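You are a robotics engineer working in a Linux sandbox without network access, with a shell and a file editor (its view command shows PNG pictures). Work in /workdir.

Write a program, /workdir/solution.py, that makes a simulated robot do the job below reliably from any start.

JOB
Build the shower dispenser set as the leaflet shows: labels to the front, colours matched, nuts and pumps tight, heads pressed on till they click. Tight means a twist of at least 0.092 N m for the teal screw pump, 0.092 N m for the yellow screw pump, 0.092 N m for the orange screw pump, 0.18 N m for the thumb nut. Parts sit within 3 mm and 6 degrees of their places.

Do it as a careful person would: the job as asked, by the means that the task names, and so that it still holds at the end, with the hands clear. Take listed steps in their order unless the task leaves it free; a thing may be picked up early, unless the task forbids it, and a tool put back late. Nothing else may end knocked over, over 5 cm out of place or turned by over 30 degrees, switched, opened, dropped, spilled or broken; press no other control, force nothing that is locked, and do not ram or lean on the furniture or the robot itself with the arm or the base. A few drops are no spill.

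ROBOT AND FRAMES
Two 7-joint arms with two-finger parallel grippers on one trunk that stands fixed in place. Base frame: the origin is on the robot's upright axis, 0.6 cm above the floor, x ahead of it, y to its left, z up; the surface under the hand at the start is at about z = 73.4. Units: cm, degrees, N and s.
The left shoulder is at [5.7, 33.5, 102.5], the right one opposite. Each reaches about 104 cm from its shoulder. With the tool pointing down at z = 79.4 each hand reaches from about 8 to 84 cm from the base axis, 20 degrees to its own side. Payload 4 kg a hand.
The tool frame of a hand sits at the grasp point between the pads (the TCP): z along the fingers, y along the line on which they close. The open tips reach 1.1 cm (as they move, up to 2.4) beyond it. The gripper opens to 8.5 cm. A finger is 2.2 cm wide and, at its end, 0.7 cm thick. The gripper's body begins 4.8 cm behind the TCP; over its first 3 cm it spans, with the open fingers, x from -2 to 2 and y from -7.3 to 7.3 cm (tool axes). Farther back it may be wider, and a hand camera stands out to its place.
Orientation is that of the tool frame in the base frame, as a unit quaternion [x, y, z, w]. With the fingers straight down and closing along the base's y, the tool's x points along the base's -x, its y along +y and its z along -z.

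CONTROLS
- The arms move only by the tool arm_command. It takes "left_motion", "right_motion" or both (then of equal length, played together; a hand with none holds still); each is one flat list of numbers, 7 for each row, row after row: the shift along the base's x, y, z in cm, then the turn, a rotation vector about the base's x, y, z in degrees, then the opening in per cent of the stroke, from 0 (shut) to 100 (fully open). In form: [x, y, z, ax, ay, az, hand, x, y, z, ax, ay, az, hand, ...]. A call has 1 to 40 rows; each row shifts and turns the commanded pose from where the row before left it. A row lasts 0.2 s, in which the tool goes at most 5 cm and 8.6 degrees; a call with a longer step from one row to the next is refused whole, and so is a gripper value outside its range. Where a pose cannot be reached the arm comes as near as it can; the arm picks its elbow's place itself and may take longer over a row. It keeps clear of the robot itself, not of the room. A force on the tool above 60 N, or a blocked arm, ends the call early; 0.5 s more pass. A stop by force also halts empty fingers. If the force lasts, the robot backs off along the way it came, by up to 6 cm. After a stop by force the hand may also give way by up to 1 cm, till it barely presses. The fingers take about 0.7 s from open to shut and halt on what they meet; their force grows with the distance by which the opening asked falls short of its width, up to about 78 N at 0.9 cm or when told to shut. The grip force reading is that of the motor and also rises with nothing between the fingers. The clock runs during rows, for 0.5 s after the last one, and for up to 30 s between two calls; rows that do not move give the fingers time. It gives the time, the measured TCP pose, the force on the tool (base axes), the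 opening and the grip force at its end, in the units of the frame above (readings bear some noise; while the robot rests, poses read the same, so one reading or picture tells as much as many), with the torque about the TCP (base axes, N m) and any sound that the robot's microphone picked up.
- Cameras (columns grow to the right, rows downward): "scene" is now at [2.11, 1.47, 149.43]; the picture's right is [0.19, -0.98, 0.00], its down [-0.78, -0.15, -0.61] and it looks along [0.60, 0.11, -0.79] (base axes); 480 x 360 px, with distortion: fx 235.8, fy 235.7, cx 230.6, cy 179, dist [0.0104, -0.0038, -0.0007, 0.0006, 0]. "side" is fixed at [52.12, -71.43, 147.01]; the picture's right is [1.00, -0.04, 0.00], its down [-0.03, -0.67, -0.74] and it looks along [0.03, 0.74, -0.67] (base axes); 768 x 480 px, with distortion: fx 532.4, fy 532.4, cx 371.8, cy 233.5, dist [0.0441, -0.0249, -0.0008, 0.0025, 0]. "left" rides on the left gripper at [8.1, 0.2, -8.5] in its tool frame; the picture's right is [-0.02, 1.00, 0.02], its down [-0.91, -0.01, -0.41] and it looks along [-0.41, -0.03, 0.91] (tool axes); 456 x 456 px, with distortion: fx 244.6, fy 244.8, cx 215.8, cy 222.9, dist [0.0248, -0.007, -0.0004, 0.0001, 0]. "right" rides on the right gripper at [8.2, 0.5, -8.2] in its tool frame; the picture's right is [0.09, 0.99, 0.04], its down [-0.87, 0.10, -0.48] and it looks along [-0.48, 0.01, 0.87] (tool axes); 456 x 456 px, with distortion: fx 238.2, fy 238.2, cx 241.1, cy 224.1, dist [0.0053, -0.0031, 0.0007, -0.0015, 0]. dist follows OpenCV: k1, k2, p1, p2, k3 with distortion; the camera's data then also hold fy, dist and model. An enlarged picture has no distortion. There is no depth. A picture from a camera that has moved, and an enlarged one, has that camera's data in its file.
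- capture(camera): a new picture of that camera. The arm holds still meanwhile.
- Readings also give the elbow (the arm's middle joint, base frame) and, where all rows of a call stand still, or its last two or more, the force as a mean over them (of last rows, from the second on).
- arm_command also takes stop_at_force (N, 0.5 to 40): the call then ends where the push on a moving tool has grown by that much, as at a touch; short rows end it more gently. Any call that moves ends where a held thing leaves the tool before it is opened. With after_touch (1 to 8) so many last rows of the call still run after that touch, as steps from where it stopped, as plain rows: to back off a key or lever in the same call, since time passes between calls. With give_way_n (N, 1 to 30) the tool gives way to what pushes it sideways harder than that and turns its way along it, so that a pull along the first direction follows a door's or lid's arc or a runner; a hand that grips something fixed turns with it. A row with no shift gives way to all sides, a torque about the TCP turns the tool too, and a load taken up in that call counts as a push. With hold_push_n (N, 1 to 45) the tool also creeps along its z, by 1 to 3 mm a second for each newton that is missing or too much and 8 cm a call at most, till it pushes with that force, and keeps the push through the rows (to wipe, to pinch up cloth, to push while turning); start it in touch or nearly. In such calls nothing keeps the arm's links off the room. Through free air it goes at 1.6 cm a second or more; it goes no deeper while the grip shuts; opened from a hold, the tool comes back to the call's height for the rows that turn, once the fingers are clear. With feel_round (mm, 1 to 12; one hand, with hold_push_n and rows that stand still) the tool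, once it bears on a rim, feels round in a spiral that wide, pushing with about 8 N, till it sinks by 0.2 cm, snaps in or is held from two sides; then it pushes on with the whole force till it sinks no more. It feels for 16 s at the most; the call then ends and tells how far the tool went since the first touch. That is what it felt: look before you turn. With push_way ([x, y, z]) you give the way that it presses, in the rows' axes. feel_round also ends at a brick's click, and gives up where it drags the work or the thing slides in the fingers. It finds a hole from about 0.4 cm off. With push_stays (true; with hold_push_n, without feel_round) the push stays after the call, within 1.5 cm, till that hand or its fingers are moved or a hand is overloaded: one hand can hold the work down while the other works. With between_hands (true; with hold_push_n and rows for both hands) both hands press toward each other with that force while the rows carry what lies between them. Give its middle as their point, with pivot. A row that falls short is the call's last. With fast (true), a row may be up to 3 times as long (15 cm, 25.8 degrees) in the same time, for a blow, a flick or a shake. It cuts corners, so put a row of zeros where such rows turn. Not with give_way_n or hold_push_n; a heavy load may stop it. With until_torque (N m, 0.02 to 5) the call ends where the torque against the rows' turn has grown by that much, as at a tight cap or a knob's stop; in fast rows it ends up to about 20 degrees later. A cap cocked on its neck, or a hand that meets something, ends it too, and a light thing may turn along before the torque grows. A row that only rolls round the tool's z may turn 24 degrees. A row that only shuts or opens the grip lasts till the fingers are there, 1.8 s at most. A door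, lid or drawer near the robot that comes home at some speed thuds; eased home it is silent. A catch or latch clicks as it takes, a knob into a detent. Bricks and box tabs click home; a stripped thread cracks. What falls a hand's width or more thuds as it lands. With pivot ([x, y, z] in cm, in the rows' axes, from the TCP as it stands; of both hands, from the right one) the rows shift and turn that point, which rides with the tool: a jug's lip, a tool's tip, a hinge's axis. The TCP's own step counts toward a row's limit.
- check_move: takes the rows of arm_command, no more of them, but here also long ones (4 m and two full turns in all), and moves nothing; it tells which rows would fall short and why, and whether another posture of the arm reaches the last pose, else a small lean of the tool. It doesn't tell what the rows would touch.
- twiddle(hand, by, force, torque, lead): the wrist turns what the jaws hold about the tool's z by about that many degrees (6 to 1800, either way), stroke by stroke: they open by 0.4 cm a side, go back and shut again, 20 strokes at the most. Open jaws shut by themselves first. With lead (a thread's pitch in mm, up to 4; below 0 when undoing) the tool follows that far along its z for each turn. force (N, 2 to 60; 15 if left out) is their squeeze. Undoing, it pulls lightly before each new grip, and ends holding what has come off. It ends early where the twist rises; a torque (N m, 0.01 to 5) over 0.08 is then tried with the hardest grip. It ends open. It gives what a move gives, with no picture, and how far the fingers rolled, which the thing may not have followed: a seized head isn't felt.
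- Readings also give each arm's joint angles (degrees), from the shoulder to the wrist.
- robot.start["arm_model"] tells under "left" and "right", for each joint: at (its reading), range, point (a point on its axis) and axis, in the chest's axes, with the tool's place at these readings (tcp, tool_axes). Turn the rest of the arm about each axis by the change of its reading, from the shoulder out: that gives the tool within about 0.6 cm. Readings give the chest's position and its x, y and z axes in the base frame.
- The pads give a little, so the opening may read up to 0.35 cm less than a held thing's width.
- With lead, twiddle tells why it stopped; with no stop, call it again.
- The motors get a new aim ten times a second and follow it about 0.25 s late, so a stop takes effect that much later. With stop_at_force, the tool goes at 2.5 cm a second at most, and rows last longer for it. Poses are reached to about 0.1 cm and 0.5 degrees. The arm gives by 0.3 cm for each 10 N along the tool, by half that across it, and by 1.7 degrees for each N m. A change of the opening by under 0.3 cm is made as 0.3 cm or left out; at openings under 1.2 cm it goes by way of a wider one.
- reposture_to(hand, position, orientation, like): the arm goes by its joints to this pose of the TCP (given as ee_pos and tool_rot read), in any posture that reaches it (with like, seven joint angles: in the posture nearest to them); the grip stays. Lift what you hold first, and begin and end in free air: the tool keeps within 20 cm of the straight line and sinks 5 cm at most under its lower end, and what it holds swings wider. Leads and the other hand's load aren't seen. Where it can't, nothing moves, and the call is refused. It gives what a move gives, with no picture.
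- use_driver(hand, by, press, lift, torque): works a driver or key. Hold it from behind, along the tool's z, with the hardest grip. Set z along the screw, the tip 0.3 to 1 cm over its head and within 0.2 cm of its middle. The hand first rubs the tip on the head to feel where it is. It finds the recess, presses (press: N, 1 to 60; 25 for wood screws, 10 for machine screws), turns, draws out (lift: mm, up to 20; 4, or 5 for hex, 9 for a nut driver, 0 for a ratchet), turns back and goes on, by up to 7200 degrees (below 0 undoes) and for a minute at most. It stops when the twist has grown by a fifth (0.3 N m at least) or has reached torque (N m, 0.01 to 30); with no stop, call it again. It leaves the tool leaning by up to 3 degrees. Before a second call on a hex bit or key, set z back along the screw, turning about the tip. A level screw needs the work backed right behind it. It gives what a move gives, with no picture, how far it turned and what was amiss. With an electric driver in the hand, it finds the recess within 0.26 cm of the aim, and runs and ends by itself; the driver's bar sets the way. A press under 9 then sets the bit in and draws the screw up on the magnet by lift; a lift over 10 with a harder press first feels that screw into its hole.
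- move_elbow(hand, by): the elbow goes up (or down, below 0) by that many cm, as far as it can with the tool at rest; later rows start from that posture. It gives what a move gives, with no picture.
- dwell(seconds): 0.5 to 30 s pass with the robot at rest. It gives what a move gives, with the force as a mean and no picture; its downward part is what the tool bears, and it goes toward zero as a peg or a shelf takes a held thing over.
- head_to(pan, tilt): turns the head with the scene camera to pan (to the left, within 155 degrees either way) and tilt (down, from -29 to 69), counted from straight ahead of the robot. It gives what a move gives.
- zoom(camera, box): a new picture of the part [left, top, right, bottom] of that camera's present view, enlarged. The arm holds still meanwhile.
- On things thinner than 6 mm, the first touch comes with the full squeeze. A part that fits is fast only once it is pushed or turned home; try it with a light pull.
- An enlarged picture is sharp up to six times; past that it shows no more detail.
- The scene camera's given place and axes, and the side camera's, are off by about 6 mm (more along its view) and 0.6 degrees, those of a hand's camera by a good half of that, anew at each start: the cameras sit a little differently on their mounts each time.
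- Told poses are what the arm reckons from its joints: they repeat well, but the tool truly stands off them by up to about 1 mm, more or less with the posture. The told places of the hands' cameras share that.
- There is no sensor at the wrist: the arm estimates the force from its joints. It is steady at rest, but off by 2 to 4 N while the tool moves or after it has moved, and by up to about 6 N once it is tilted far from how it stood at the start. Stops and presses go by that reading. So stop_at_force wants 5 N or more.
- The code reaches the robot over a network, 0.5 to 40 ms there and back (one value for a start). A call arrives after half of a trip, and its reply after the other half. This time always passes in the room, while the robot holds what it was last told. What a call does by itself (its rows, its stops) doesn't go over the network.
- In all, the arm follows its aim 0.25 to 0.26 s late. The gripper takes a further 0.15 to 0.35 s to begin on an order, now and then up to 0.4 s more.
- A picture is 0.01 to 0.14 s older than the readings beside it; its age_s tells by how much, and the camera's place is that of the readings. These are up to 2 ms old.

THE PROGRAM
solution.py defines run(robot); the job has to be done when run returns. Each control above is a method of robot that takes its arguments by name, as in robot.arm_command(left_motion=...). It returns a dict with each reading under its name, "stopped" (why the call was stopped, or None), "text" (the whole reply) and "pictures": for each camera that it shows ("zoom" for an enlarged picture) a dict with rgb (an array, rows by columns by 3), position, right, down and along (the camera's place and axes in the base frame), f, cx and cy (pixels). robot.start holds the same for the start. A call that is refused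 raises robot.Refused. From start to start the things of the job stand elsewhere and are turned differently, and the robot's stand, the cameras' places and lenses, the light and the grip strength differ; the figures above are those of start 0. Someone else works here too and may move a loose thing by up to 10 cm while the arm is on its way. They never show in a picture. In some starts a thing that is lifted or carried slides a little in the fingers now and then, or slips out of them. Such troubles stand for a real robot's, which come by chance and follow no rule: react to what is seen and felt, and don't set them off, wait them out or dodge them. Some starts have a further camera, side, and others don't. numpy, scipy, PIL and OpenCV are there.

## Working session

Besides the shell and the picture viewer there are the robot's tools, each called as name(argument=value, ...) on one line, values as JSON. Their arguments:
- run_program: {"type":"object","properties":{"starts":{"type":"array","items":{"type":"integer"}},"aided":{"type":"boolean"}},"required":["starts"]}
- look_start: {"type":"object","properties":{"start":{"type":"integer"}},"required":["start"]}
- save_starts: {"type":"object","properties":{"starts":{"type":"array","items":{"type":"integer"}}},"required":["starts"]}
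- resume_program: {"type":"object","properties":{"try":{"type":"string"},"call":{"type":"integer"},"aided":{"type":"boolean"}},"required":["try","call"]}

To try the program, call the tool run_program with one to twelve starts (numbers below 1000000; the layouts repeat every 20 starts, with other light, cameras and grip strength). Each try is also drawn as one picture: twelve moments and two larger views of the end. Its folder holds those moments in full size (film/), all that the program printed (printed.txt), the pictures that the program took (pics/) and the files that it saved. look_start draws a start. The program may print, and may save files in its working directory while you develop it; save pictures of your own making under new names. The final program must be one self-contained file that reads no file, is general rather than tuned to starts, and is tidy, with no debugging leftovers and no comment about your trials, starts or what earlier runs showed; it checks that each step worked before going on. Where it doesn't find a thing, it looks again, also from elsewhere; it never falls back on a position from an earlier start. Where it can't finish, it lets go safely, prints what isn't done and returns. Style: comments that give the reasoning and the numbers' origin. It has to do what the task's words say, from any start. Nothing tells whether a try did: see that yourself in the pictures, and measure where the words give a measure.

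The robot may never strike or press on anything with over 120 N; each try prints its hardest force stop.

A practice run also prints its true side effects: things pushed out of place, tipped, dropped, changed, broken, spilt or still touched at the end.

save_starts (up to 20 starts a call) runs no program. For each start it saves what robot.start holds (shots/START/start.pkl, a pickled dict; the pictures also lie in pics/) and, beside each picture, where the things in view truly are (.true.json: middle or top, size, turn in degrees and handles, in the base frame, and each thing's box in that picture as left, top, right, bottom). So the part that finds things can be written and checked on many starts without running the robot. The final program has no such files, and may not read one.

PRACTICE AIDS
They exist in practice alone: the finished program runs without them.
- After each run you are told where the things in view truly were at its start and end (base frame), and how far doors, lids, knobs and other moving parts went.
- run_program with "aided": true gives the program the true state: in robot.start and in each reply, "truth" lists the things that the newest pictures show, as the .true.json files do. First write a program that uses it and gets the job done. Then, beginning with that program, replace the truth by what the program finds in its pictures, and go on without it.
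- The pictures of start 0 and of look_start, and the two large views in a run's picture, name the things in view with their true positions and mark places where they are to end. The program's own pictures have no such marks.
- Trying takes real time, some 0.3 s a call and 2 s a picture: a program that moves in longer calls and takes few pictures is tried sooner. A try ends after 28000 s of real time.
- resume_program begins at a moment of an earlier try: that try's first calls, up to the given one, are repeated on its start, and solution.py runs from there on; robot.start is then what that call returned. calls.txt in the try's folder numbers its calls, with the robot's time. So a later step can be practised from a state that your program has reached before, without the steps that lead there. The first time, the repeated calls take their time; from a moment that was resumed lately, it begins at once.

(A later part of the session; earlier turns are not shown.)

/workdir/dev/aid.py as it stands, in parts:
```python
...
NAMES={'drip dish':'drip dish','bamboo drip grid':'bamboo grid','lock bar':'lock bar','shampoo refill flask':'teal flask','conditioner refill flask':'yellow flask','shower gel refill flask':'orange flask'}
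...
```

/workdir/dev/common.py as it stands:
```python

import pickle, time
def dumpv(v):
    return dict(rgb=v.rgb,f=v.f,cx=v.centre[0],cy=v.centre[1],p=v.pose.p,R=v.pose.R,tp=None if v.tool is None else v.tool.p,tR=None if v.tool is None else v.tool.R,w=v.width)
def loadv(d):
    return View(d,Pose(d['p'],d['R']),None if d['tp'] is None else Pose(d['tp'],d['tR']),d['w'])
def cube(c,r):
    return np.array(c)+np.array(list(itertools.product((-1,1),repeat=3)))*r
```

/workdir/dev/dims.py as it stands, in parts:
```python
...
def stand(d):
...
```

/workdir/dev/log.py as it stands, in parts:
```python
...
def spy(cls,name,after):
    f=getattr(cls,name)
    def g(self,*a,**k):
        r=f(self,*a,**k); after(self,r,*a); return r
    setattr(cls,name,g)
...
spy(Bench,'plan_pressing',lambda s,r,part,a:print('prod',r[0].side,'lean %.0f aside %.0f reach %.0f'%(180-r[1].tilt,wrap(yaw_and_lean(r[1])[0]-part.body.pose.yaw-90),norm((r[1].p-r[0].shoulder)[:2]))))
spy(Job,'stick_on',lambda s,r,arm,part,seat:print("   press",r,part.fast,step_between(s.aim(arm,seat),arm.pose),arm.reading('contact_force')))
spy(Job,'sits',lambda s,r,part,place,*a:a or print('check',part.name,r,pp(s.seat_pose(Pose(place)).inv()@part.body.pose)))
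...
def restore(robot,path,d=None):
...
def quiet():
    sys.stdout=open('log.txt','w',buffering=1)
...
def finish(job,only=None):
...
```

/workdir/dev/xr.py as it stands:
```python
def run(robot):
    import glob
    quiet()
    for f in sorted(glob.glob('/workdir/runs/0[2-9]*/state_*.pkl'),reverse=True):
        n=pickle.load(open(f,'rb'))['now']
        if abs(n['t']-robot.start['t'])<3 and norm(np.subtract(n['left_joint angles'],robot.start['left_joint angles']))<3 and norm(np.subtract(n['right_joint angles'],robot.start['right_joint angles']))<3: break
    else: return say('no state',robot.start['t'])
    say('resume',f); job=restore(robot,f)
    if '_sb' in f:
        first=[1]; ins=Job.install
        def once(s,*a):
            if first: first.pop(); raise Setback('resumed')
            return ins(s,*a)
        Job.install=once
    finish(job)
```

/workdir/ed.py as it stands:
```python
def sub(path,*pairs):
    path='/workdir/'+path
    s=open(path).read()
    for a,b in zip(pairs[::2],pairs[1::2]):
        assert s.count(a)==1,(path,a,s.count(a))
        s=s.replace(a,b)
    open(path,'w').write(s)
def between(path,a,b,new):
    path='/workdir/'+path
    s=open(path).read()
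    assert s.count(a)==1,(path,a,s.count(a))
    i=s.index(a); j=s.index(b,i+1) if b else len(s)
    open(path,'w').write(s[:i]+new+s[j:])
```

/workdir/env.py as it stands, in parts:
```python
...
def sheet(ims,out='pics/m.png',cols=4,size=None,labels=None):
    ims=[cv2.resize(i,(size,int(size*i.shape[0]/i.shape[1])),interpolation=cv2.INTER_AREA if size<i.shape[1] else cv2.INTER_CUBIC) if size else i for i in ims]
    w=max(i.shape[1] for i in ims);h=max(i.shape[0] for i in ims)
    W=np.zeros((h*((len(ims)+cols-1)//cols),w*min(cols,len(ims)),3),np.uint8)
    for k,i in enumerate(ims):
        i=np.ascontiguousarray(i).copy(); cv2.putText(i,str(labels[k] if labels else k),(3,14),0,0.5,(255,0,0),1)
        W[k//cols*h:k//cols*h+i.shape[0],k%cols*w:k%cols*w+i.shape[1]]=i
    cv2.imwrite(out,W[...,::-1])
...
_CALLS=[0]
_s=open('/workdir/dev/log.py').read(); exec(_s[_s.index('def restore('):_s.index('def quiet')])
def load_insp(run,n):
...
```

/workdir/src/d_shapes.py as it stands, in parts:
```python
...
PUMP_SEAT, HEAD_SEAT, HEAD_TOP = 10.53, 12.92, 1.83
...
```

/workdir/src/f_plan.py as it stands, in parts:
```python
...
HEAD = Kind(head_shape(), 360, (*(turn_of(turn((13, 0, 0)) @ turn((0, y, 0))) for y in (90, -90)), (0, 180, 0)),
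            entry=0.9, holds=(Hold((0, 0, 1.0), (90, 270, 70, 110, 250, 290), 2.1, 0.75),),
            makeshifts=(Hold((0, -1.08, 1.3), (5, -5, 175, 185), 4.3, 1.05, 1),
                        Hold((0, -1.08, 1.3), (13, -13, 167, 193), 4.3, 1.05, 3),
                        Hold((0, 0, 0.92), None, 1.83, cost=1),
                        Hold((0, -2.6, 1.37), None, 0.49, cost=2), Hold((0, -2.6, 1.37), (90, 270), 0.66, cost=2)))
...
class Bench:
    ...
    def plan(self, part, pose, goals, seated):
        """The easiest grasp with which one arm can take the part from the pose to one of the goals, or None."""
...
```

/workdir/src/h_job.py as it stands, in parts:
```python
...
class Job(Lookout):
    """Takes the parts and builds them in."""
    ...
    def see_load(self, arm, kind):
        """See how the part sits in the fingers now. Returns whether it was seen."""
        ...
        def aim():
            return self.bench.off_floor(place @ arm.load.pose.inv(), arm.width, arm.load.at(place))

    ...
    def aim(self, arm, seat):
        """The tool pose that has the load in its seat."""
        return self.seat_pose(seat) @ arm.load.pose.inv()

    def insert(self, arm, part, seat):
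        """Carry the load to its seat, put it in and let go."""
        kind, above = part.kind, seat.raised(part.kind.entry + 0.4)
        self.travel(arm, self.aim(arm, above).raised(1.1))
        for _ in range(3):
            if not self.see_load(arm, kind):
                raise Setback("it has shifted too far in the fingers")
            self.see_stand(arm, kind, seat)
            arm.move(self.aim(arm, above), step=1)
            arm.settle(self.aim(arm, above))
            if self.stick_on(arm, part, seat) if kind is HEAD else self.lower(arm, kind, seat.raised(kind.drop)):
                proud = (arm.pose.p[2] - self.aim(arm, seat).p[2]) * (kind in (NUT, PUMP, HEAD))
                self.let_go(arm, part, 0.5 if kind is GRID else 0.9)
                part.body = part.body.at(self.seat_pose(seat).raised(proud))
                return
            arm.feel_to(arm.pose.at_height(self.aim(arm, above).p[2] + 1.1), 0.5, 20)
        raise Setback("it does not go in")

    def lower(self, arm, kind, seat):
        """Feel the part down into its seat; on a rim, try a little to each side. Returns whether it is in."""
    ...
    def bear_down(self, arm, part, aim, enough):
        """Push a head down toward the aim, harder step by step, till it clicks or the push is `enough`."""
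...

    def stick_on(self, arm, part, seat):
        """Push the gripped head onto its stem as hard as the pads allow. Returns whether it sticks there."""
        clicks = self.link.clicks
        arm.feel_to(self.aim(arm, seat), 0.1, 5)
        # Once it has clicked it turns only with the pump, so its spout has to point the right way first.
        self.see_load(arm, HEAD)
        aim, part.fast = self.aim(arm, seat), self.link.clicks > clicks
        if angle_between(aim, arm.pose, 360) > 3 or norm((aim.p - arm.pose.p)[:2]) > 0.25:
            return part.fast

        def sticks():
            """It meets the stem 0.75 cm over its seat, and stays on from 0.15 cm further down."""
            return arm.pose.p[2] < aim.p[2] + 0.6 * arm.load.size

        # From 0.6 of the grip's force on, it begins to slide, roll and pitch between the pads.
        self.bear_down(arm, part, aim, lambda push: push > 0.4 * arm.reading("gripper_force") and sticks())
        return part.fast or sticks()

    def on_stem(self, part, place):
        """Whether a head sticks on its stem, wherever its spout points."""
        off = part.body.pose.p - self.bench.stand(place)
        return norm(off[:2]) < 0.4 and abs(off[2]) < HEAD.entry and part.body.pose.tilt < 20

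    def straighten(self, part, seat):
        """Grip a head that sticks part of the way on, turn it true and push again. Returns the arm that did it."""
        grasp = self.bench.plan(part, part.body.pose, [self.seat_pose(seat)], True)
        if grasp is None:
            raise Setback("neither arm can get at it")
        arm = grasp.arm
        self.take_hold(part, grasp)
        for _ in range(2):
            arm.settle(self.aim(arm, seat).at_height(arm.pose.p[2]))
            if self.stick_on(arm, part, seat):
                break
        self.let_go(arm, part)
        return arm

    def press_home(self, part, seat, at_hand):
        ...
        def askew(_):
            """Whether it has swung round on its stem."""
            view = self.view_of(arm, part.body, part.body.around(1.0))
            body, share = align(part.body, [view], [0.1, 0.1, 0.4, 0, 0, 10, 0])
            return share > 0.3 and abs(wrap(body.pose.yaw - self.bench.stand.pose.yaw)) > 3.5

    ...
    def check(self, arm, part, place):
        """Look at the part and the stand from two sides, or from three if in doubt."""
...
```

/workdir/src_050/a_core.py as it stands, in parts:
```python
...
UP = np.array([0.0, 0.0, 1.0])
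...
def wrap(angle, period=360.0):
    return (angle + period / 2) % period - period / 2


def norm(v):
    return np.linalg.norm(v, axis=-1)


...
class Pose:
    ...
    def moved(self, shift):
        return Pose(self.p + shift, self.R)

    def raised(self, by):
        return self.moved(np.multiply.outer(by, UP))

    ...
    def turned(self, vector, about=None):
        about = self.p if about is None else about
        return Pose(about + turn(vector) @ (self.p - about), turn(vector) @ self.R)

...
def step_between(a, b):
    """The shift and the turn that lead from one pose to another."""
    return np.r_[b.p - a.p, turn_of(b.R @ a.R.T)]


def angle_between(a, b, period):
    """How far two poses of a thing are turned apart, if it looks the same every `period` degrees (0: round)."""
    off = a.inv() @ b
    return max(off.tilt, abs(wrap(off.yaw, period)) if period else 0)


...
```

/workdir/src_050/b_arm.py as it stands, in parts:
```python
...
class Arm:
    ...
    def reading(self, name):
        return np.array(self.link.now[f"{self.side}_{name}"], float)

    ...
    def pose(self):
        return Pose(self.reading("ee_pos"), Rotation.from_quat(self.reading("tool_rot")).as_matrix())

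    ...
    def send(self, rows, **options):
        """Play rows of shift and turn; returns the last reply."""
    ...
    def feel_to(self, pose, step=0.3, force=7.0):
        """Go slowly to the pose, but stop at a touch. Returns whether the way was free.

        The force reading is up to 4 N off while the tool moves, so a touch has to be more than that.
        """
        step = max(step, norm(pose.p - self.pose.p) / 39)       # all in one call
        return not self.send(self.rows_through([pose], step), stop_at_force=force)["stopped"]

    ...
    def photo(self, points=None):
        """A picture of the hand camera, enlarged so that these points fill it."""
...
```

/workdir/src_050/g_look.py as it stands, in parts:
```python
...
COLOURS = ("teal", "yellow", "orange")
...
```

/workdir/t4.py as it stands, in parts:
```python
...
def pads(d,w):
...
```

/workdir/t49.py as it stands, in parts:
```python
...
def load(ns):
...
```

```bash
cd /workdir; grep -v "genexpr\|see_load\|route" runs/052_start239/log.txt | cut -c1-420 | head -52
```

```text
resume /workdir/runs/051_start239/state_orange_pump.pkl
plan teal head right cost 0.2 w 2.2 lean 0  to [56.07  7.37 87.45] yaw 87 tilt 0
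   fit001 look q=0.63 d [-0.03  0.    0.    0.    0.    0.11] at [ 47.05 -21.46  73.84] yaw -122.4 size 1.053 0.2s
   fit002 look q=0.59 d [-0.03  0.01  0.    0.    0.   -0.14] at [ 47.02 -21.45  73.84] yaw -122.5 size 1.053 0.1s
   fit006 see_stand q=0.59 d [-0.11 -0.06  0.    0.    0.    0.  ] at [59.25 13.68 73.84] yaw 87.1 size 1.053 0.4s
   fit007 see_stand q=0.59 d [-0.11 -0.05  0.    0.    0.    0.05] at [59.25 13.68 73.84] yaw 87.1 size 1.053 0.9s
   #1076 t=1748 arm_command {'stop_at_force': 5} r [56.01, 7.37, 90.88] F [-0.1, -0.2, 0.7] M [-0.06, 0.39, 0.09] w 2.2 34.8 stopped in row 13 (right hand): force
BEAR teal head right grip 35 <-0,0,0.7> 0.75:5(5)<-0,1,0.7> 0.70:10(3)<-0,0,0.7> 0.60:14(3)<-0,0,0.6> 0.58:19(4)<-0,0,0.5> 0.65:3(2)<-0,0,0.6> False
   press False False [-0.02  0.01  0.65  0.06  0.09 -0.13] [ 0.2 -0.7  2.9]
   fit014 see_stand q=0.60 d [-0.02  0.    0.    0.    0.    0.  ] at [59.23 13.68 73.84] yaw 87.1 size 1.053 0.4s
   fit015 see_stand q=0.60 d [-0.02  0.01  0.    0.    0.    0.02] at [59.23 13.68 73.84] yaw 87.1 size 1.053 0.9s
   #1095 t=1760 arm_command {'stop_at_force': 5} r [56.0, 7.36, 90.89] F [0.0, -0.9, 2.4] M [0.08, 0.12, 0.02] w 2.2 34.9 stopped in row 9 (right hand): force
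BEAR teal head right grip 35 <-0,0,0.8> 0.77:6(7)<-0,1,0.7> 0.73:10(1)<-0,0,0.7> 0.73:14(3)<-0,0,0.7> 0.71:20(1)<-0,0,0.7> 0.46:22(3)<-0,0,0.4> 0.49:2(3)<-0,0,0.4> False
   press True False [-0.   -0.    0.49  0.15 -0.19 -0.09] [1.4 1.4 1.6]
prod right lean 0 aside 0 reach 64
   fit019 see_stand q=0.62 d [0.02 0.01 0.   0.   0.   0.  ] at [59.25 13.69 73.84] yaw 87.1 size 1.053 0.4s
   fit020 see_stand q=0.62 d [0.01 0.01 0.   0.   0.   0.06] at [59.25 13.69 73.84] yaw 87.2 size 1.053 0.8s
   #1118 t=1778 arm_command {'stop_at_force': 5} r [55.96, 7.28, 92.25] F [-1.1, -0.5, 2.9] M [-0.1, 0.12, -0.03] w 0.0 28.9 stopped in row 10 (right hand): force
   fit021 askew q=0.83 d [0.07 0.01 0.11 0.   0.   0.53] at [56.03  7.34 88.05] yaw 87.6 size 1.053 0.1s
   fit022 askew q=0.84 d [ 0.09  0.1   0.11  0.    0.   -0.21] at [56.06  7.43 88.05] yaw 86.9 size 1.053 0.1s
   fit023 askew q=0.79 d [0.1  0.09 0.11 0.   0.   0.93] at [56.06  7.42 88.05] yaw 88.0 size 1.053 0.1s
   fit024 askew q=0.81 d [0.1  0.07 0.1  0.   0.   0.98] at [56.06  7.4  88.04] yaw 88.1 size 1.053 0.1s
   fit025 askew q=0.82 d [ 0.11  0.1   0.07  0.    0.   -0.03] at [56.07  7.42 88.01] yaw 87.1 size 1.053 0.1s
   fit026 askew q=0.79 d [0.09 0.07 0.08 0.   0.   0.01] at [56.06  7.39 88.02] yaw 87.1 size 1.053 0.1s
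   fit027 askew q=0.80 d [0.1  0.09 0.02 0.   0.   0.5 ] at [56.07  7.41 87.96] yaw 87.6 size 1.053 0.1s
   fit028 askew q=0.70 d [ 0.12  0.11 -0.01  0.    0.    0.89] at [56.08  7.44 87.93] yaw 88.0 size 1.053 0.1s
   #1142 t=1785 arm_command {} r [56.05, 7.39, 91.62] F [-1.6, -2.3, 36.2] M [-0.15, 0.05, -0.05] w 0.0 26.6 heard: snap
BEAR teal head right tips <-0,0,0.4> 0.44:6(7)<-0,0,0.5> 0.42:11(2)<1,0,0.4> 0.41:16(4)<1,0,0.4> 0.40:22(4)<-0,1,0.4> 0.37:25(6)<-0,1,0.4> 0.32:29(4)<1,1,0.4> 0.28:33(4)<-0,1,0.3> -0.18:36(3)<-0,1,-0.1> -0.08:2(6)<-0,0,-0.1> True
   fit029 refit_stand q=0.58 d [-0.    0.02  0.    0.    0.    0.12] at [59.25 13.71 73.84] yaw 87.2 size 1.053 0.6s
   fit030 check q=0.56 d [ 0.03  0.03 -0.05 -0.34  0.26  0.41] at [56.01  7.37 87.4 ] yaw 87.6 size 1.053 0.3s
check teal head True [ 0.03 -0.03 -0.05] yaw 0 tilt 0
== saved teal_head call 1153 t 1794.0
plan yellow head right cost 0.7 w 2.2 lean 0  to [56.29 13.85 87.45] yaw 87 tilt 0
   fit031 look q=0.62 d [-0.02 -0.02  0.    0.    0.    0.64] at [ 51.12 -12.62  73.84] yaw -111.9 size 1.053 0.1s
   fit032 look q=0.47 d [-0.04 -0.02  0.    0.    0.    0.22] at [ 51.08 -12.63  73.84] yaw -111.7 size 1.053 0.1s
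   fit036 see_stand q=0.55 d [-0.   -0.02  0.    0.    0.    0.  ] at [59.25 13.69 73.84] yaw 87.2 size 1.053 0.5s
   fit037 see_stand q=0.55 d [-0.   -0.02  0.    0.    0.   -0.01] at [59.25 13.69 73.84] yaw 87.2 size 1.053 1.0s
   #1174 t=1823 arm_command {'stop_at_force': 5} r [56.38, 13.86, 90.86] F [-0.1, -0.4, 2.3] M [-0.07, 0.28, 0.05] w 2.2 34.5 stopped in row 11 (right hand): force
BEAR yellow head right grip 34 <-0,0,0.8> 0.77:6(3)<-0,0,0.7> 0.74:10(2)<-0,0,0.7> 0.72:14(3)<-0,0,0.7> 0.54:17(6)<-0,1,0.5> 0.56:2(4)<1,0,0.5> False
   press True False [-0.04 -0.12  0.56  0.2  -0.3   0.18] [ 0.5 -0.1  1.5]
prod left lean 0 aside 0 reach 54
   fit041 see_stand q=0.59 d [0.13 0.08 0.   0.   0.   0.  ] at [59.38 13.77 73.84] yaw 87.2 size 1.053 0.5s
   fit042 see_stand q=0.60 d [ 0.13  0.08  0.    0.    0.   -0.06] at [59.38 13.77 73.84] yaw 87.2 size 1.053 1.0s
   #1198 t=1848 arm_command {'stop_at_force': 5} l [56.41, 13.94, 92.28] F [-1.6, 0.7, 1.7] M [-0.13, -0.23, -0.04] w 0.0 28.5 stopped in row 10 (left hand): force
   fit043 askew q=0.69 d [ 0.01 -0.01  0.01  0.    0.    0.71] at [56.43 13.9  88.02] yaw 87.9 size 1.053 0.1s
   fit044 askew q=0.63 d [ 0.08 -0.07  0.1   0.    0.    0.16] at [56.5  13.84 88.12] yaw 87.4 size 1.053 0.1s
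   fit045 askew q=0.71 d [ 0.06 -0.06 -0.01  0.    0.    1.14] at [56.49 13.85 88.01] yaw 88.4 size 1.053 0.1s
   fit046 askew q=0.73 d [ 0.09 -0.06 -0.05  0.    0.    0.73] at [56.52 13.86 87.97] yaw 88.0 size 1.053 0.1s
   fit047 askew q=0.71 d [ 0.07 -0.08 -0.09  0.    0.    0.61] at [56.49 13.84 87.93] yaw 87.8 size 1.053 0.1s
   fit048 askew q=0.60 d [ 0.11 -0.08  0.01  0.    0.    0.97] at [56.53 13.83 88.02] yaw 88.2 size 1.053 0.1s
   #1216 t=1854 arm_command {} l [56.48, 13.86, 91.65] F [-1.6, 1.9, 26.2] M [-0.06, -0.19, 0.06] w 0.0 26.3 heard: snap
BEAR yellow head left tips <1,0,0.5> 0.46:7(3)<1,0,0.5> 0.45:14(3)<1,0,0.5> 0.40:19(1)<1,0,0.5> 0.35:23(4)<1,0,0.4> 0.31:28(4)<1,0,0.4> -0.15:26(2)<1,0,-0.1> -0.10:3(2)<1,0,-0.1> True
```

```bash
cd /workdir && awk '/saved yellow_head/{p=1} p' runs/052_start239/log.txt | grep -v "genexpr\|see_load\|route"  | cut -c1-420 | head -30; cat > sf.py <<'E'
from env import *
d='runs/'+sys.argv[1]; sheet([cv2.imread(f'{d}/fit{int(n):03d}.jpg')[...,::-1] for n in sys.argv[4:]],cols=int(sys.argv[2]),size=int(sys.argv[3]),labels=sys.argv[4:])
E
```

```text
== saved yellow_head call 1227 t 1862.5
plan orange head left cost 0.2 w 2.2 lean 0  to [56.72 20.42 87.45] yaw 87 tilt 0
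   fit051 look q=0.63 d [ 0.07  0.03  0.    0.    0.   -3.34] at [ 42.31 -14.04  73.84] yaw -63.3 size 1.053 0.1s
   fit052 look q=0.56 d [-0.02 -0.03  0.    0.    0.   -0.37] at [ 42.29 -14.07  73.84] yaw -63.7 size 1.053 0.1s
   fit056 see_stand q=0.60 d [0.03 0.01 0.   0.   0.   0.  ] at [59.39 13.77 73.84] yaw 87.2 size 1.053 0.5s
   fit057 see_stand q=0.60 d [ 0.02  0.01  0.    0.    0.   -0.05] at [59.39 13.77 73.84] yaw 87.2 size 1.053 0.9s
   #1248 t=1897 arm_command {'stop_at_force': 5} l [56.7, 20.44, 90.87] F [-1.3, -0.1, 1.5] M [0.04, -0.36, -0.16] w 2.23 34.7 stopped in row 10 (left hand): force
BEAR orange head left grip 35 <-0,0,0.8> 0.80:7(4)<-0,0,0.7> 0.78:14(2)<-0,0,0.7> 0.74:18(3)<-0,2,0.7> 0.47:20(7)<1,11,0.7> 0.50:4(6)<1,11,0.8> False
   press True False [ 0.11 -0.05  0.5   0.15 -0.21 -0.5 ] [-1.2  2.1  4.3]
   #1261 t=1903 arm_command {} l [56.75, 20.45, 90.48] F [-0.8, 1.1, 2.1] M [-0.16, -0.24, -0.15] w 3.13 0.1 heard: thud
prod left lean 0 aside 0 reach 53
   fit061 see_stand q=0.62 d [-0.    0.02  0.    0.    0.    0.  ] at [59.39 13.78 73.84] yaw 87.2 size 1.053 0.5s
   fit062 see_stand q=0.62 d [-0.01  0.01  0.    0.    0.   -0.06] at [59.39 13.78 73.84] yaw 87.2 size 1.053 1.2s
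   fit063 askew q=0.21 d [ 0.01  0.01 -0.12  0.    0.   -2.79] at [56.75 20.45 87.83] yaw 84.4 size 1.053 0.1s
   fit064 askew q=0.24 d [ 0.02  0.04 -0.21  0.    0.   -2.3 ] at [56.76 20.48 87.74] yaw 84.9 size 1.053 0.1s
   fit065 askew q=0.24 d [ 0.07  0.04 -0.5   0.    0.   -2.28] at [56.81 20.48 87.45] yaw 85.0 size 1.053 0.1s
   fit066 askew q=0.19 d [ 0.05 -0.01 -0.34  0.    0.   -2.4 ] at [56.79 20.43 87.61] yaw 84.8 size 1.053 0.1s
   fit067 askew q=0.21 d [ 0.06  0.02 -0.32  0.    0.   -3.02] at [56.8  20.46 87.63] yaw 84.2 size 1.053 0.1s
   fit068 askew q=0.17 d [-0.02  0.09  0.31  0.    0.   13.53] at [56.72 20.53 88.27] yaw 100.8 size 1.053 0.1s
   fit069 askew q=0.19 d [-0.06 -0.05  0.54  0.    0.   -3.09] at [56.69 20.39 88.49] yaw 84.1 size 1.053 0.1s
   fit070 askew q=0.23 d [ 0.03 -0.07 -0.45  0.    0.   -1.03] at [56.78 20.37 87.5 ] yaw 86.2 size 1.053 0.1s
   fit071 askew q=0.21 d [ 0.07  0.02 -0.45  0.    0.   -3.  ] at [56.81 20.46 87.5 ] yaw 84.2 size 1.053 0.1s
   fit072 askew q=0.24 d [ 0.04  0.02 -0.46  0.    0.   -2.06] at [56.79 20.46 87.5 ] yaw 85.2 size 1.053 0.1s
BEAR orange head left tips <28,89,-11.4> -0.65:2(3)<28,89,-11.4> -0.99:0(6)<28,89,-11.4> -1.07:6(5)<28,89,-11.4> -1.09:11(2)<28,89,-11.4> -1.10:18(2)<29,89,-11.4> -1.11:24(4)<29,89,-11.4> -1.12:31(5)<30,89,-11.4> -1.12:36(3)<30,89,-11.4> -1.13:42(4)<30,89,-11.4> -1.13:48(4)<31,89,-11.4> -1.04:4(5)<32,90,-11.4> False
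SETBACK   File "solution.py", line 2773, in _install     try: _inst(self,part,place)          ~~~~~^^^^^^^^^^^^^^^^^   File "solution.py", line 2543, in install     arm = self.press_home(part, Pose(place), arm)   File "solution.py", line 2382, in press_home     raise Setback("it has not clicked") 
== saved sb1 call 1304 t 1926.7
orange head: it has not clicked
   fit073 refit_stand q=0.59 d [ 1.52  0.13  0.    0.    0.   -0.2 ] at [59.38 13.74 73.84] yaw 87.1 size 1.053 1.1s
orange head(0) 0.14; orange head(1) 0.25; survey fit074 ('teal', 'yellow', 'orange') missing [] doubtful ['carton', 'orange head']
orange head(1) 0.15; best 0.05; inspect fit075 orange head None
```

```bash
cd /workdir && cat > /tmp/e5.py <<'E'
from ed import *
between('src/h_job.py','    def stick_on(','    def on_stem(','''    def put_on_stem(self, arm, part, seat):
        """Set the gripped head on its stem and push as hard as the pads allow. Returns whether it is on."""
        clicks = self.link.clicks
        arm.feel_to(self.aim(arm, seat), 0.1, 5)
        # Once it has clicked it turns only with the pump, so its spout has to point the right way first.
        self.see_load(arm, HEAD)
        aim, part.fast = self.aim(arm, seat), self.link.clicks > clicks
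        if angle_between(aim, arm.pose, 360) > 3 or norm((aim.p - arm.pose.p)[:2]) > 0.25:
            return part.fast
        # Pushed with over half the grip's force, it slides, rolls and pitches between the pads. A step adds 6 N.
        self.bear_down(arm, part, aim, lambda push: push + 6 > 0.4 * arm.reading("gripper_force"))
        return part.fast or arm.pose.p[2] - aim.p[2] < HEAD.entry * arm.load.size

''')
sub('src/h_job.py','if self.stick_on(arm, part, seat) if kind is HEAD else self.lower(arm, kind, seat.raised(kind.drop)):','if self.put_on_stem(arm, part, seat) if kind is HEAD else self.lower(arm, kind, seat.raised(kind.drop)):',
'            if self.stick_on(arm, part, seat):','            if self.put_on_stem(arm, part, seat):',
'''            """Whether it has swung round on its stem."""''','''            """Whether it has swung round on its stem, or is gone."""''',
'return share > 0.3 and abs(wrap(','return share < 0.33 or abs(wrap(')
sub('dev/log.py',"spy(Job,'stick_on',","spy(Job,'put_on_stem',")
E
PYTHONPATH=. python /tmp/e5.py; awk 'length>120' src/*.py; sed -i 's/^    finish(job)$/    ins=Job.install\n    def few(s,*a):\n        if len(_SB)>=4: raise RuntimeError("enough")\n        return ins(s,*a)\n    Job.install=few\n    finish(job)/' dev/xr.py; sed -i 's/first=\[1\]; ins=Job.install/first=[1]; ins0=Job.install/; s/            return ins(s,\*a)$/            return ins0(s,*a)/' dev/xr.py; cat dev/xr.py | tail -15; ./mk xr; cat > hl <<'E'
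#!/bin/sh
grep -h "^BEAR\|^prod\|^check.*head\|^[a-z]* head:\|^plan.*head\|thud\|inspect fit.*\[" /workdir/runs/$1/log.txt | cut -c1-${2:-330}
E
chmod +x hl
```

```text
        if abs(n['t']-robot.start['t'])<3 and norm(np.subtract(n['left_joint angles'],robot.start['left_joint angles']))<3 and norm(np.subtract(n['right_joint angles'],robot.start['right_joint angles']))<3: break
    else: return say('no state',robot.start['t'])
    say('resume',f); job=restore(robot,f)
    if '_sb' in f:
        first=[1]; ins0=Job.install
        def once(s,*a):
            if first: first.pop(); raise Setback('resumed')
            return ins0(s,*a)
        Job.install=once
    ins=Job.install
    def few(s,*a):
        if len(_SB)>=4: raise RuntimeError("enough")
        return ins(s,*a)
    Job.install=few
    finish(job)
```

resume_program(try="051_start239", call=1058, aided=true)

```text
start 239: the program ran to its end; ended at 2340 s after 282 calls; force stops 0; side effects: none; picture: runs/053_start239/film.png
truly, at the start (base frame, cm): dispenser stand middle [59.2, 13.7, 79.9], turned 87.0 degrees; shampoo refill flask middle [44.3, 26.4, 79.6], turned 97.0 degrees; conditioner refill flask middle [61.8, 37.4, 79.6], turned 104.0 degrees; shower gel refill flask middle [73.5, 44.7, 79.6], turned -162.0 degrees; lock bar middle [46.0, 44.6, 75.5], turned -108.0 degrees; drip dish middle [37.8, 6.4, 74.6], turned -108.0 degrees; bamboo drip grid middle [34.1, 27.5, 74.6], turned 75.0 degrees; thumb nut middle [40.5, -6.4, 74.5], turned -104.0 degrees; thumb nut middle [35.9, -15.7, 74.5], turned -93.0 degrees; teal screw pump middle [64.2, -18.7, 81.5], turned 26.0 degrees; yellow screw pump middle [65.0, -25.1, 81.5], turned 5.0 degrees; orange screw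 pump middle [63.4, -12.2, 81.5], turned -83.0 degrees; teal pump head middle [46.1, -20.9, 74.8], turned -123.0 degrees; yellow pump head middle [50.0, -12.2, 74.8], turned -112.0 degrees; orange pump head middle [41.2, -14.6, 74.8], turned -63.0 degrees; pump rack middle [64.2, -18.7, 79.0], turned -83.0 degrees
truly, at the end (base frame, cm): dispenser stand middle [59.3, 13.7, 79.9], turned 87.0 degrees; shampoo refill flask middle [56.0, 7.3, 80.6], turned 86.0 degrees; conditioner refill flask middle [56.3, 13.8, 80.6], turned 86.0 degrees; shower gel refill flask middle [56.6, 20.3, 80.6], turned 86.0 degrees; lock bar middle [56.4, 13.8, 84.6], turned 87.0 degrees; drip dish middle [62.4, 13.5, 75.6], turned -93.0 degrees; bamboo drip grid middle [62.4, 13.6, 76.0], turned 87.0 degrees; thumb nut middle [56.9, 25.4, 85.4], turned -103.0 degrees; thumb nut middle [55.7, 2.2, 85.4], turned -89.0 degrees; teal screw pump middle [56.0, 7.3, 82.2], turned 68.0 degrees; yellow screw pump middle [56.3, 13.8, 82.2], turned -133.0 degrees; orange screw pump middle [56.6, 20.3, 82.2], turned 48.0 degrees; teal pump head middle [57.4, 7.3, 87.1], turned 90.0 degrees; yellow pump head middle [50.0, -12.2, 74.8], turned -112.0 degrees; orange pump head middle [41.2, -14.6, 74.8], turned -63.0 degrees; leaflet middle [82.9, 16.3, 86.9], turned -88.0 degrees
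resume /workdir/runs/051_start239/state_orange_pump.pkl
FAILED RuntimeError('enough') ['teal head: it has not clicked', 'teal head: it has not clicked', 'teal head: the fingers did not close on it squarely', 'teal head: it is no longer where it was']
```

```bash
cd /workdir; ./hl 053_start239
```

```text
plan teal head right cost 0.2 w 2.2 lean 0  to [56.07  7.37 87.45] yaw 87 tilt 0
BEAR teal head right grip 35 <-0,0,0.8> 0.77:4(1)<-0,0,0.7> 0.72:9(4)<-0,0,0.7> 0.74:2(3)<-0,0,0.7> False
   #1084 t=1752 arm_command {} r [55.83, 7.37, 90.72] F [-0.4, -0.9, 0.2] M [0.19, 0.19, 0.0] w 3.1 0.1 heard: thud
prod right lean 0 aside 0 reach 64
BEAR teal head right tips <49,0,-13.6> -0.24:2(5)<49,0,-13.6> False
teal head: it has not clicked
teal head(1) 0.49; best 0.49; inspect fit016 teal head [71.    5.62 73.99] yaw 136 tilt 0
plan teal head left cost 0.7 w 2.2 lean 0  to [56.08  7.39 87.45] yaw 87 tilt 0
BEAR teal head left grip 34 <-0,1,0.7> 0.76:7(2)<-0,0,0.7> 0.75:14(2)<-0,0,0.7> 0.78:2(2)<-0,0,0.7> False
prod left lean 0 aside 40 reach 57
BEAR teal head left tips <3,86,0.1> -0.07:1(3)<3,86,0.1> False
teal head: it has not clicked
teal head(1) 0.06; best 0.38; inspect fit032 teal head [56.38  7.34 88.22] yaw 84 tilt 86
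plan teal head right cost 13.4 w 4.5 lean 42  to [46.99  9.57 73.84] yaw -60 tilt 0
teal head: the fingers did not close on it squarely
teal head(1) 0.07; best 0.32; inspect fit037 teal head [56.35  7.33 88.22] yaw 92 tilt 87
plan teal head left cost 18.6 w 1.9 lean 12 RELAY to [46.96 10.11 74.95] yaw -90 tilt 90
teal head: it is no longer where it was
```

```bash
cd /workdir && cat > dev/x11.py <<'E'
def run(robot):
    quiet(); job=restore(robot,'/workdir/runs/051_start239/state_orange_pump.pkl')
    bear=Job.bear_down; modes=['twist','dwell','rock']
    def trial(s,arm,part,aim,enough):
        if arm.load is None: return bear(s,arm,part,aim,enough)
        mode=modes[COLOURS.index(part.paint)]; out=['BEAR',part.name,arm.side,mode,'w',arm.width]; clicks=s.link.clicks
        def tr(tag):
            arm.photo(); T=[t for t in s.link.now['truth'] if NAMES.get(t['name'])==part.name]; P=[t['yaw'] for t in s.link.now['truth'] if NAMES.get(t['name'])==part.paint+' pump']
            out.append('%s%.2f:%.0f<%.0f,%.0f,%.1f|%s>'%(tag,arm.pose.p[2]-aim.p[2],arm.reading('contact_force')[2],wrap(T[0]['yaw']-s.bench.stand.pose.yaw),T[0].get('tilt',0),T[0]['foot_top_z'][1]-s.bench.stand((0,0,HEAD_SEAT+HEAD_TOP))[2],P and int(P[0])))
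        asked=arm.pose
        for k in range(9):
            if arm.pose.p[2]-aim.p[2]<0.4 or s.link.clicks>clicks: break
            row=step_between(arm.pose,aim); row[2]=-0.3*(arm.reading('contact_force')[2]<(11 if k<6 else 16))
            arm.send([row]); asked=asked.moved(row[:3]).turned(row[3:]); tr('')
            if arm.reading('contact_force')[2]>7:
                w=np.r_[0,0,0,{'twist':UP,'dwell':0*UP,'rock':arm.pose.R[:,0]*.8}[mode]]
                if mode=='rock': w[:3]=np.cross(np.radians(w[3:]),arm.pose.p-arm.pose(arm.load((0,0,.2))))
                arm.send([w*a for a in (2.5,0,-5,0,5,0,-5,0,2.5)]); tr('~')
        arm.send([step_between(asked, arm.pose) / 5] * 5); tr('='); part.fast=s.link.clicks>clicks; print(*out)
    Job.bear_down=trial
    ins=Job.install
    def few(s,*a):
        if len(_SB)>=1: raise RuntimeError("enough")
        return ins(s,*a)
    Job.install=few
    finish(job)
E
./mk x11
```

```text
(no output)
```

resume_program(try="051_start239", call=1058, aided=true)

```text
start 239: the program ran to its end; ended at 1989 s after 288 calls; force stops 0; side effects: none; picture: runs/054_start239/film.png
truly, at the start (base frame, cm): dispenser stand middle [59.2, 13.7, 79.9], turned 87.0 degrees; shampoo refill flask middle [44.3, 26.4, 79.6], turned 97.0 degrees; conditioner refill flask middle [61.8, 37.4, 79.6], turned 104.0 degrees; shower gel refill flask middle [73.5, 44.7, 79.6], turned -162.0 degrees; lock bar middle [46.0, 44.6, 75.5], turned -108.0 degrees; drip dish middle [37.8, 6.4, 74.6], turned -108.0 degrees; bamboo drip grid middle [34.1, 27.5, 74.6], turned 75.0 degrees; thumb nut middle [40.5, -6.4, 74.5], turned -104.0 degrees; thumb nut middle [35.9, -15.7, 74.5], turned -93.0 degrees; teal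 screw pump middle [64.2, -18.7, 81.5], turned 26.0 degrees; yellow screw pump middle [65.0, -25.1, 81.5], turned 5.0 degrees; orange screw pump middle [63.4, -12.2, 81.5], turned -83.0 degrees; teal pump head middle [46.1, -20.9, 74.8], turned -123.0 degrees; yellow pump head middle [50.0, -12.2, 74.8], turned -112.0 degrees; orange pump head middle [41.2, -14.6, 74.8], turned -63.0 degrees; pump rack middle [64.2, -18.7, 79.0], turned -83.0 degrees
truly, at the end (base frame, cm): dispenser stand middle [59.3, 13.7, 79.9], turned 87.0 degrees; shampoo refill flask middle [56.0, 7.3, 80.6], turned 87.0 degrees; conditioner refill flask middle [56.4, 13.8, 80.6], turned 87.0 degrees; shower gel refill flask middle [56.7, 20.3, 80.6], turned 87.0 degrees; lock bar middle [56.4, 13.8, 84.6], turned 87.0 degrees; drip dish middle [62.4, 13.5, 75.6], turned -93.0 degrees; bamboo drip grid middle [62.4, 13.6, 76.0], turned 87.0 degrees; thumb nut middle [56.9, 25.4, 85.4], turned -102.0 degrees; thumb nut middle [55.7, 2.2, 85.4], turned -89.0 degrees; teal screw pump middle [56.0, 7.3, 82.2], turned 69.0 degrees; yellow screw pump middle [56.4, 13.8, 82.2], turned -132.0 degrees; orange screw pump middle [56.7, 20.3, 82.2], turned 49.0 degrees; teal pump head middle [57.2, 7.3, 88.4], turned 87.0 degrees; yellow pump head middle [57.5, 13.7, 88.4], turned 87.0 degrees; orange pump head middle [57.9, 20.3, 88.4], turned 88.0 degrees; lock bar rest middle [46.2, 45.1, 74.6], turned -98.0 degrees
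DONE [] 510s
```

```bash
cd /workdir; ./hl 054_start239 600
```

```text
plan teal head right cost 0.2 w 2.2 lean 0  to [56.07  7.37 87.45] yaw 87 tilt 0
BEAR teal head right twist w 2.2 0.76:5<-0,1,0.7|68> 0.74:8<-0,0,0.7|68> ~0.62:8<-0,0,0.6|68> 0.61:11<-0,0,0.6|68> ~0.63:9<1,0,0.6|68> 0.61:14<-0,0,0.6|68> ~0.58:14<-0,0,0.5|68> 0.58:14<-0,0,0.5|68> ~0.57:14<-0,0,0.5|68> 0.57:14<-0,0,0.5|68> ~0.56:14<-0,0,0.5|68> 0.55:17<-0,1,0.5|68> ~0.45:16<-0,1,0.4|68> 0.45:16<-0,1,0.4|68> ~0.42:14<-0,0,0.4|69> 0.41:18<-0,0,0.4|69> ~0.39:17<-0,0,0.3|69> =0.39:-0<-0,1,0.4|69>
prod right lean 0 aside 0 reach 64
BEAR teal head right tips <-0,0,0.4> 0.36:6(5)<-0,0,0.4> 0.35:10(6)<-0,0,0.4> 0.34:15(4)<-0,0,0.4> 0.33:19(2)<-0,0,0.3> 0.32:24(3)<-0,0,0.3> 0.30:29(5)<-0,0,0.3> -0.14:26(3)<-0,0,-0.1> -0.09:3(2)<-0,0,-0.1> True
check teal head True [ 0.01 -0.03 -0.06] yaw 0 tilt 1
plan yellow head right cost 0.7 w 2.2 lean 0  to [56.29 13.85 87.45] yaw 87 tilt 0
BEAR yellow head right dwell w 2.2 0.81:5<-0,0,0.7|-133> 0.78:8<1,0,0.7|-133> ~0.78:8<1,0,0.7|-133> 0.77:11<-0,1,0.7|-133> ~0.76:11<-0,1,0.7|-133> 0.74:11<-0,0,0.7|-133> ~0.73:11<-0,0,0.7|-133> 0.72:13<-0,0,0.7|-133> ~0.72:13<-0,0,0.7|-133> 0.64:13<-0,0,0.6|-133> ~0.64:13<-0,0,0.6|-133> 0.63:15<1,0,0.6|-133> ~0.62:15<1,0,0.5|-133> 0.52:19<1,0,0.5|-133> ~0.52:18<1,0,0.5|-133> 0.52:18<-0,0,0.4|-133> ~0.51:18<-0,0,0.4|-133> =0.54:1<-0,1,0.5|-133>
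prod left lean 0 aside 0 reach 54
BEAR yellow head left tips <-0,0,0.5> 0.43:7(3)<-0,0,0.5> 0.41:14(3)<-0,0,0.5> 0.40:20(5)<-0,1,0.4> 0.37:24(5)<1,0,0.4> 0.28:28(5)<-0,0,0.3> -0.13:28(3)<-0,0,-0.1> -0.09:3(4)<-0,0,-0.1> True
check yellow head True [-0.03 -0.01 -0.04] yaw -0 tilt 0
plan orange head left cost 0.2 w 2.2 lean 0  to [56.71 20.4  87.45] yaw 87 tilt 0
BEAR orange head left rock w 2.23 0.80:6<1,0,0.7|48> 0.77:10<1,0,0.7|48> ~0.65:9<-0,0,0.6|48> 0.63:13<1,0,0.6|48> ~0.60:11<1,0,0.6|48> 0.60:11<-0,0,0.6|48> ~0.60:12<-0,0,0.5|48> 0.60:12<-0,0,0.5|48> ~0.60:13<-0,0,0.5|48> 0.60:12<1,0,0.5|48> ~0.59:11<1,0,0.5|48> 0.59:16<1,0,0.5|48> ~0.52:14<1,0,0.4|48> 0.50:20<1,0,0.4|48> ~0.43:17<-0,0,0.4|49> 0.43:17<1,0,0.4|49> ~0.40:18<-0,0,0.3|49> =0.42:3<-0,0,0.4|49>
prod left lean 0 aside 0 reach 53
BEAR orange head left tips <-0,0,0.4> 0.34:8(4)<-0,0,0.4> 0.33:14(2)<-0,0,0.4> 0.31:20(3)<1,0,0.3> 0.31:25(4)<1,0,0.3> 0.29:31(2)<1,0,0.3> -0.12:30(2)<1,0,-0.1> -0.06:2(6)<1,0,-0.1> True
check orange head True [-0.02  0.02 -0.07] yaw 0 tilt 0
```

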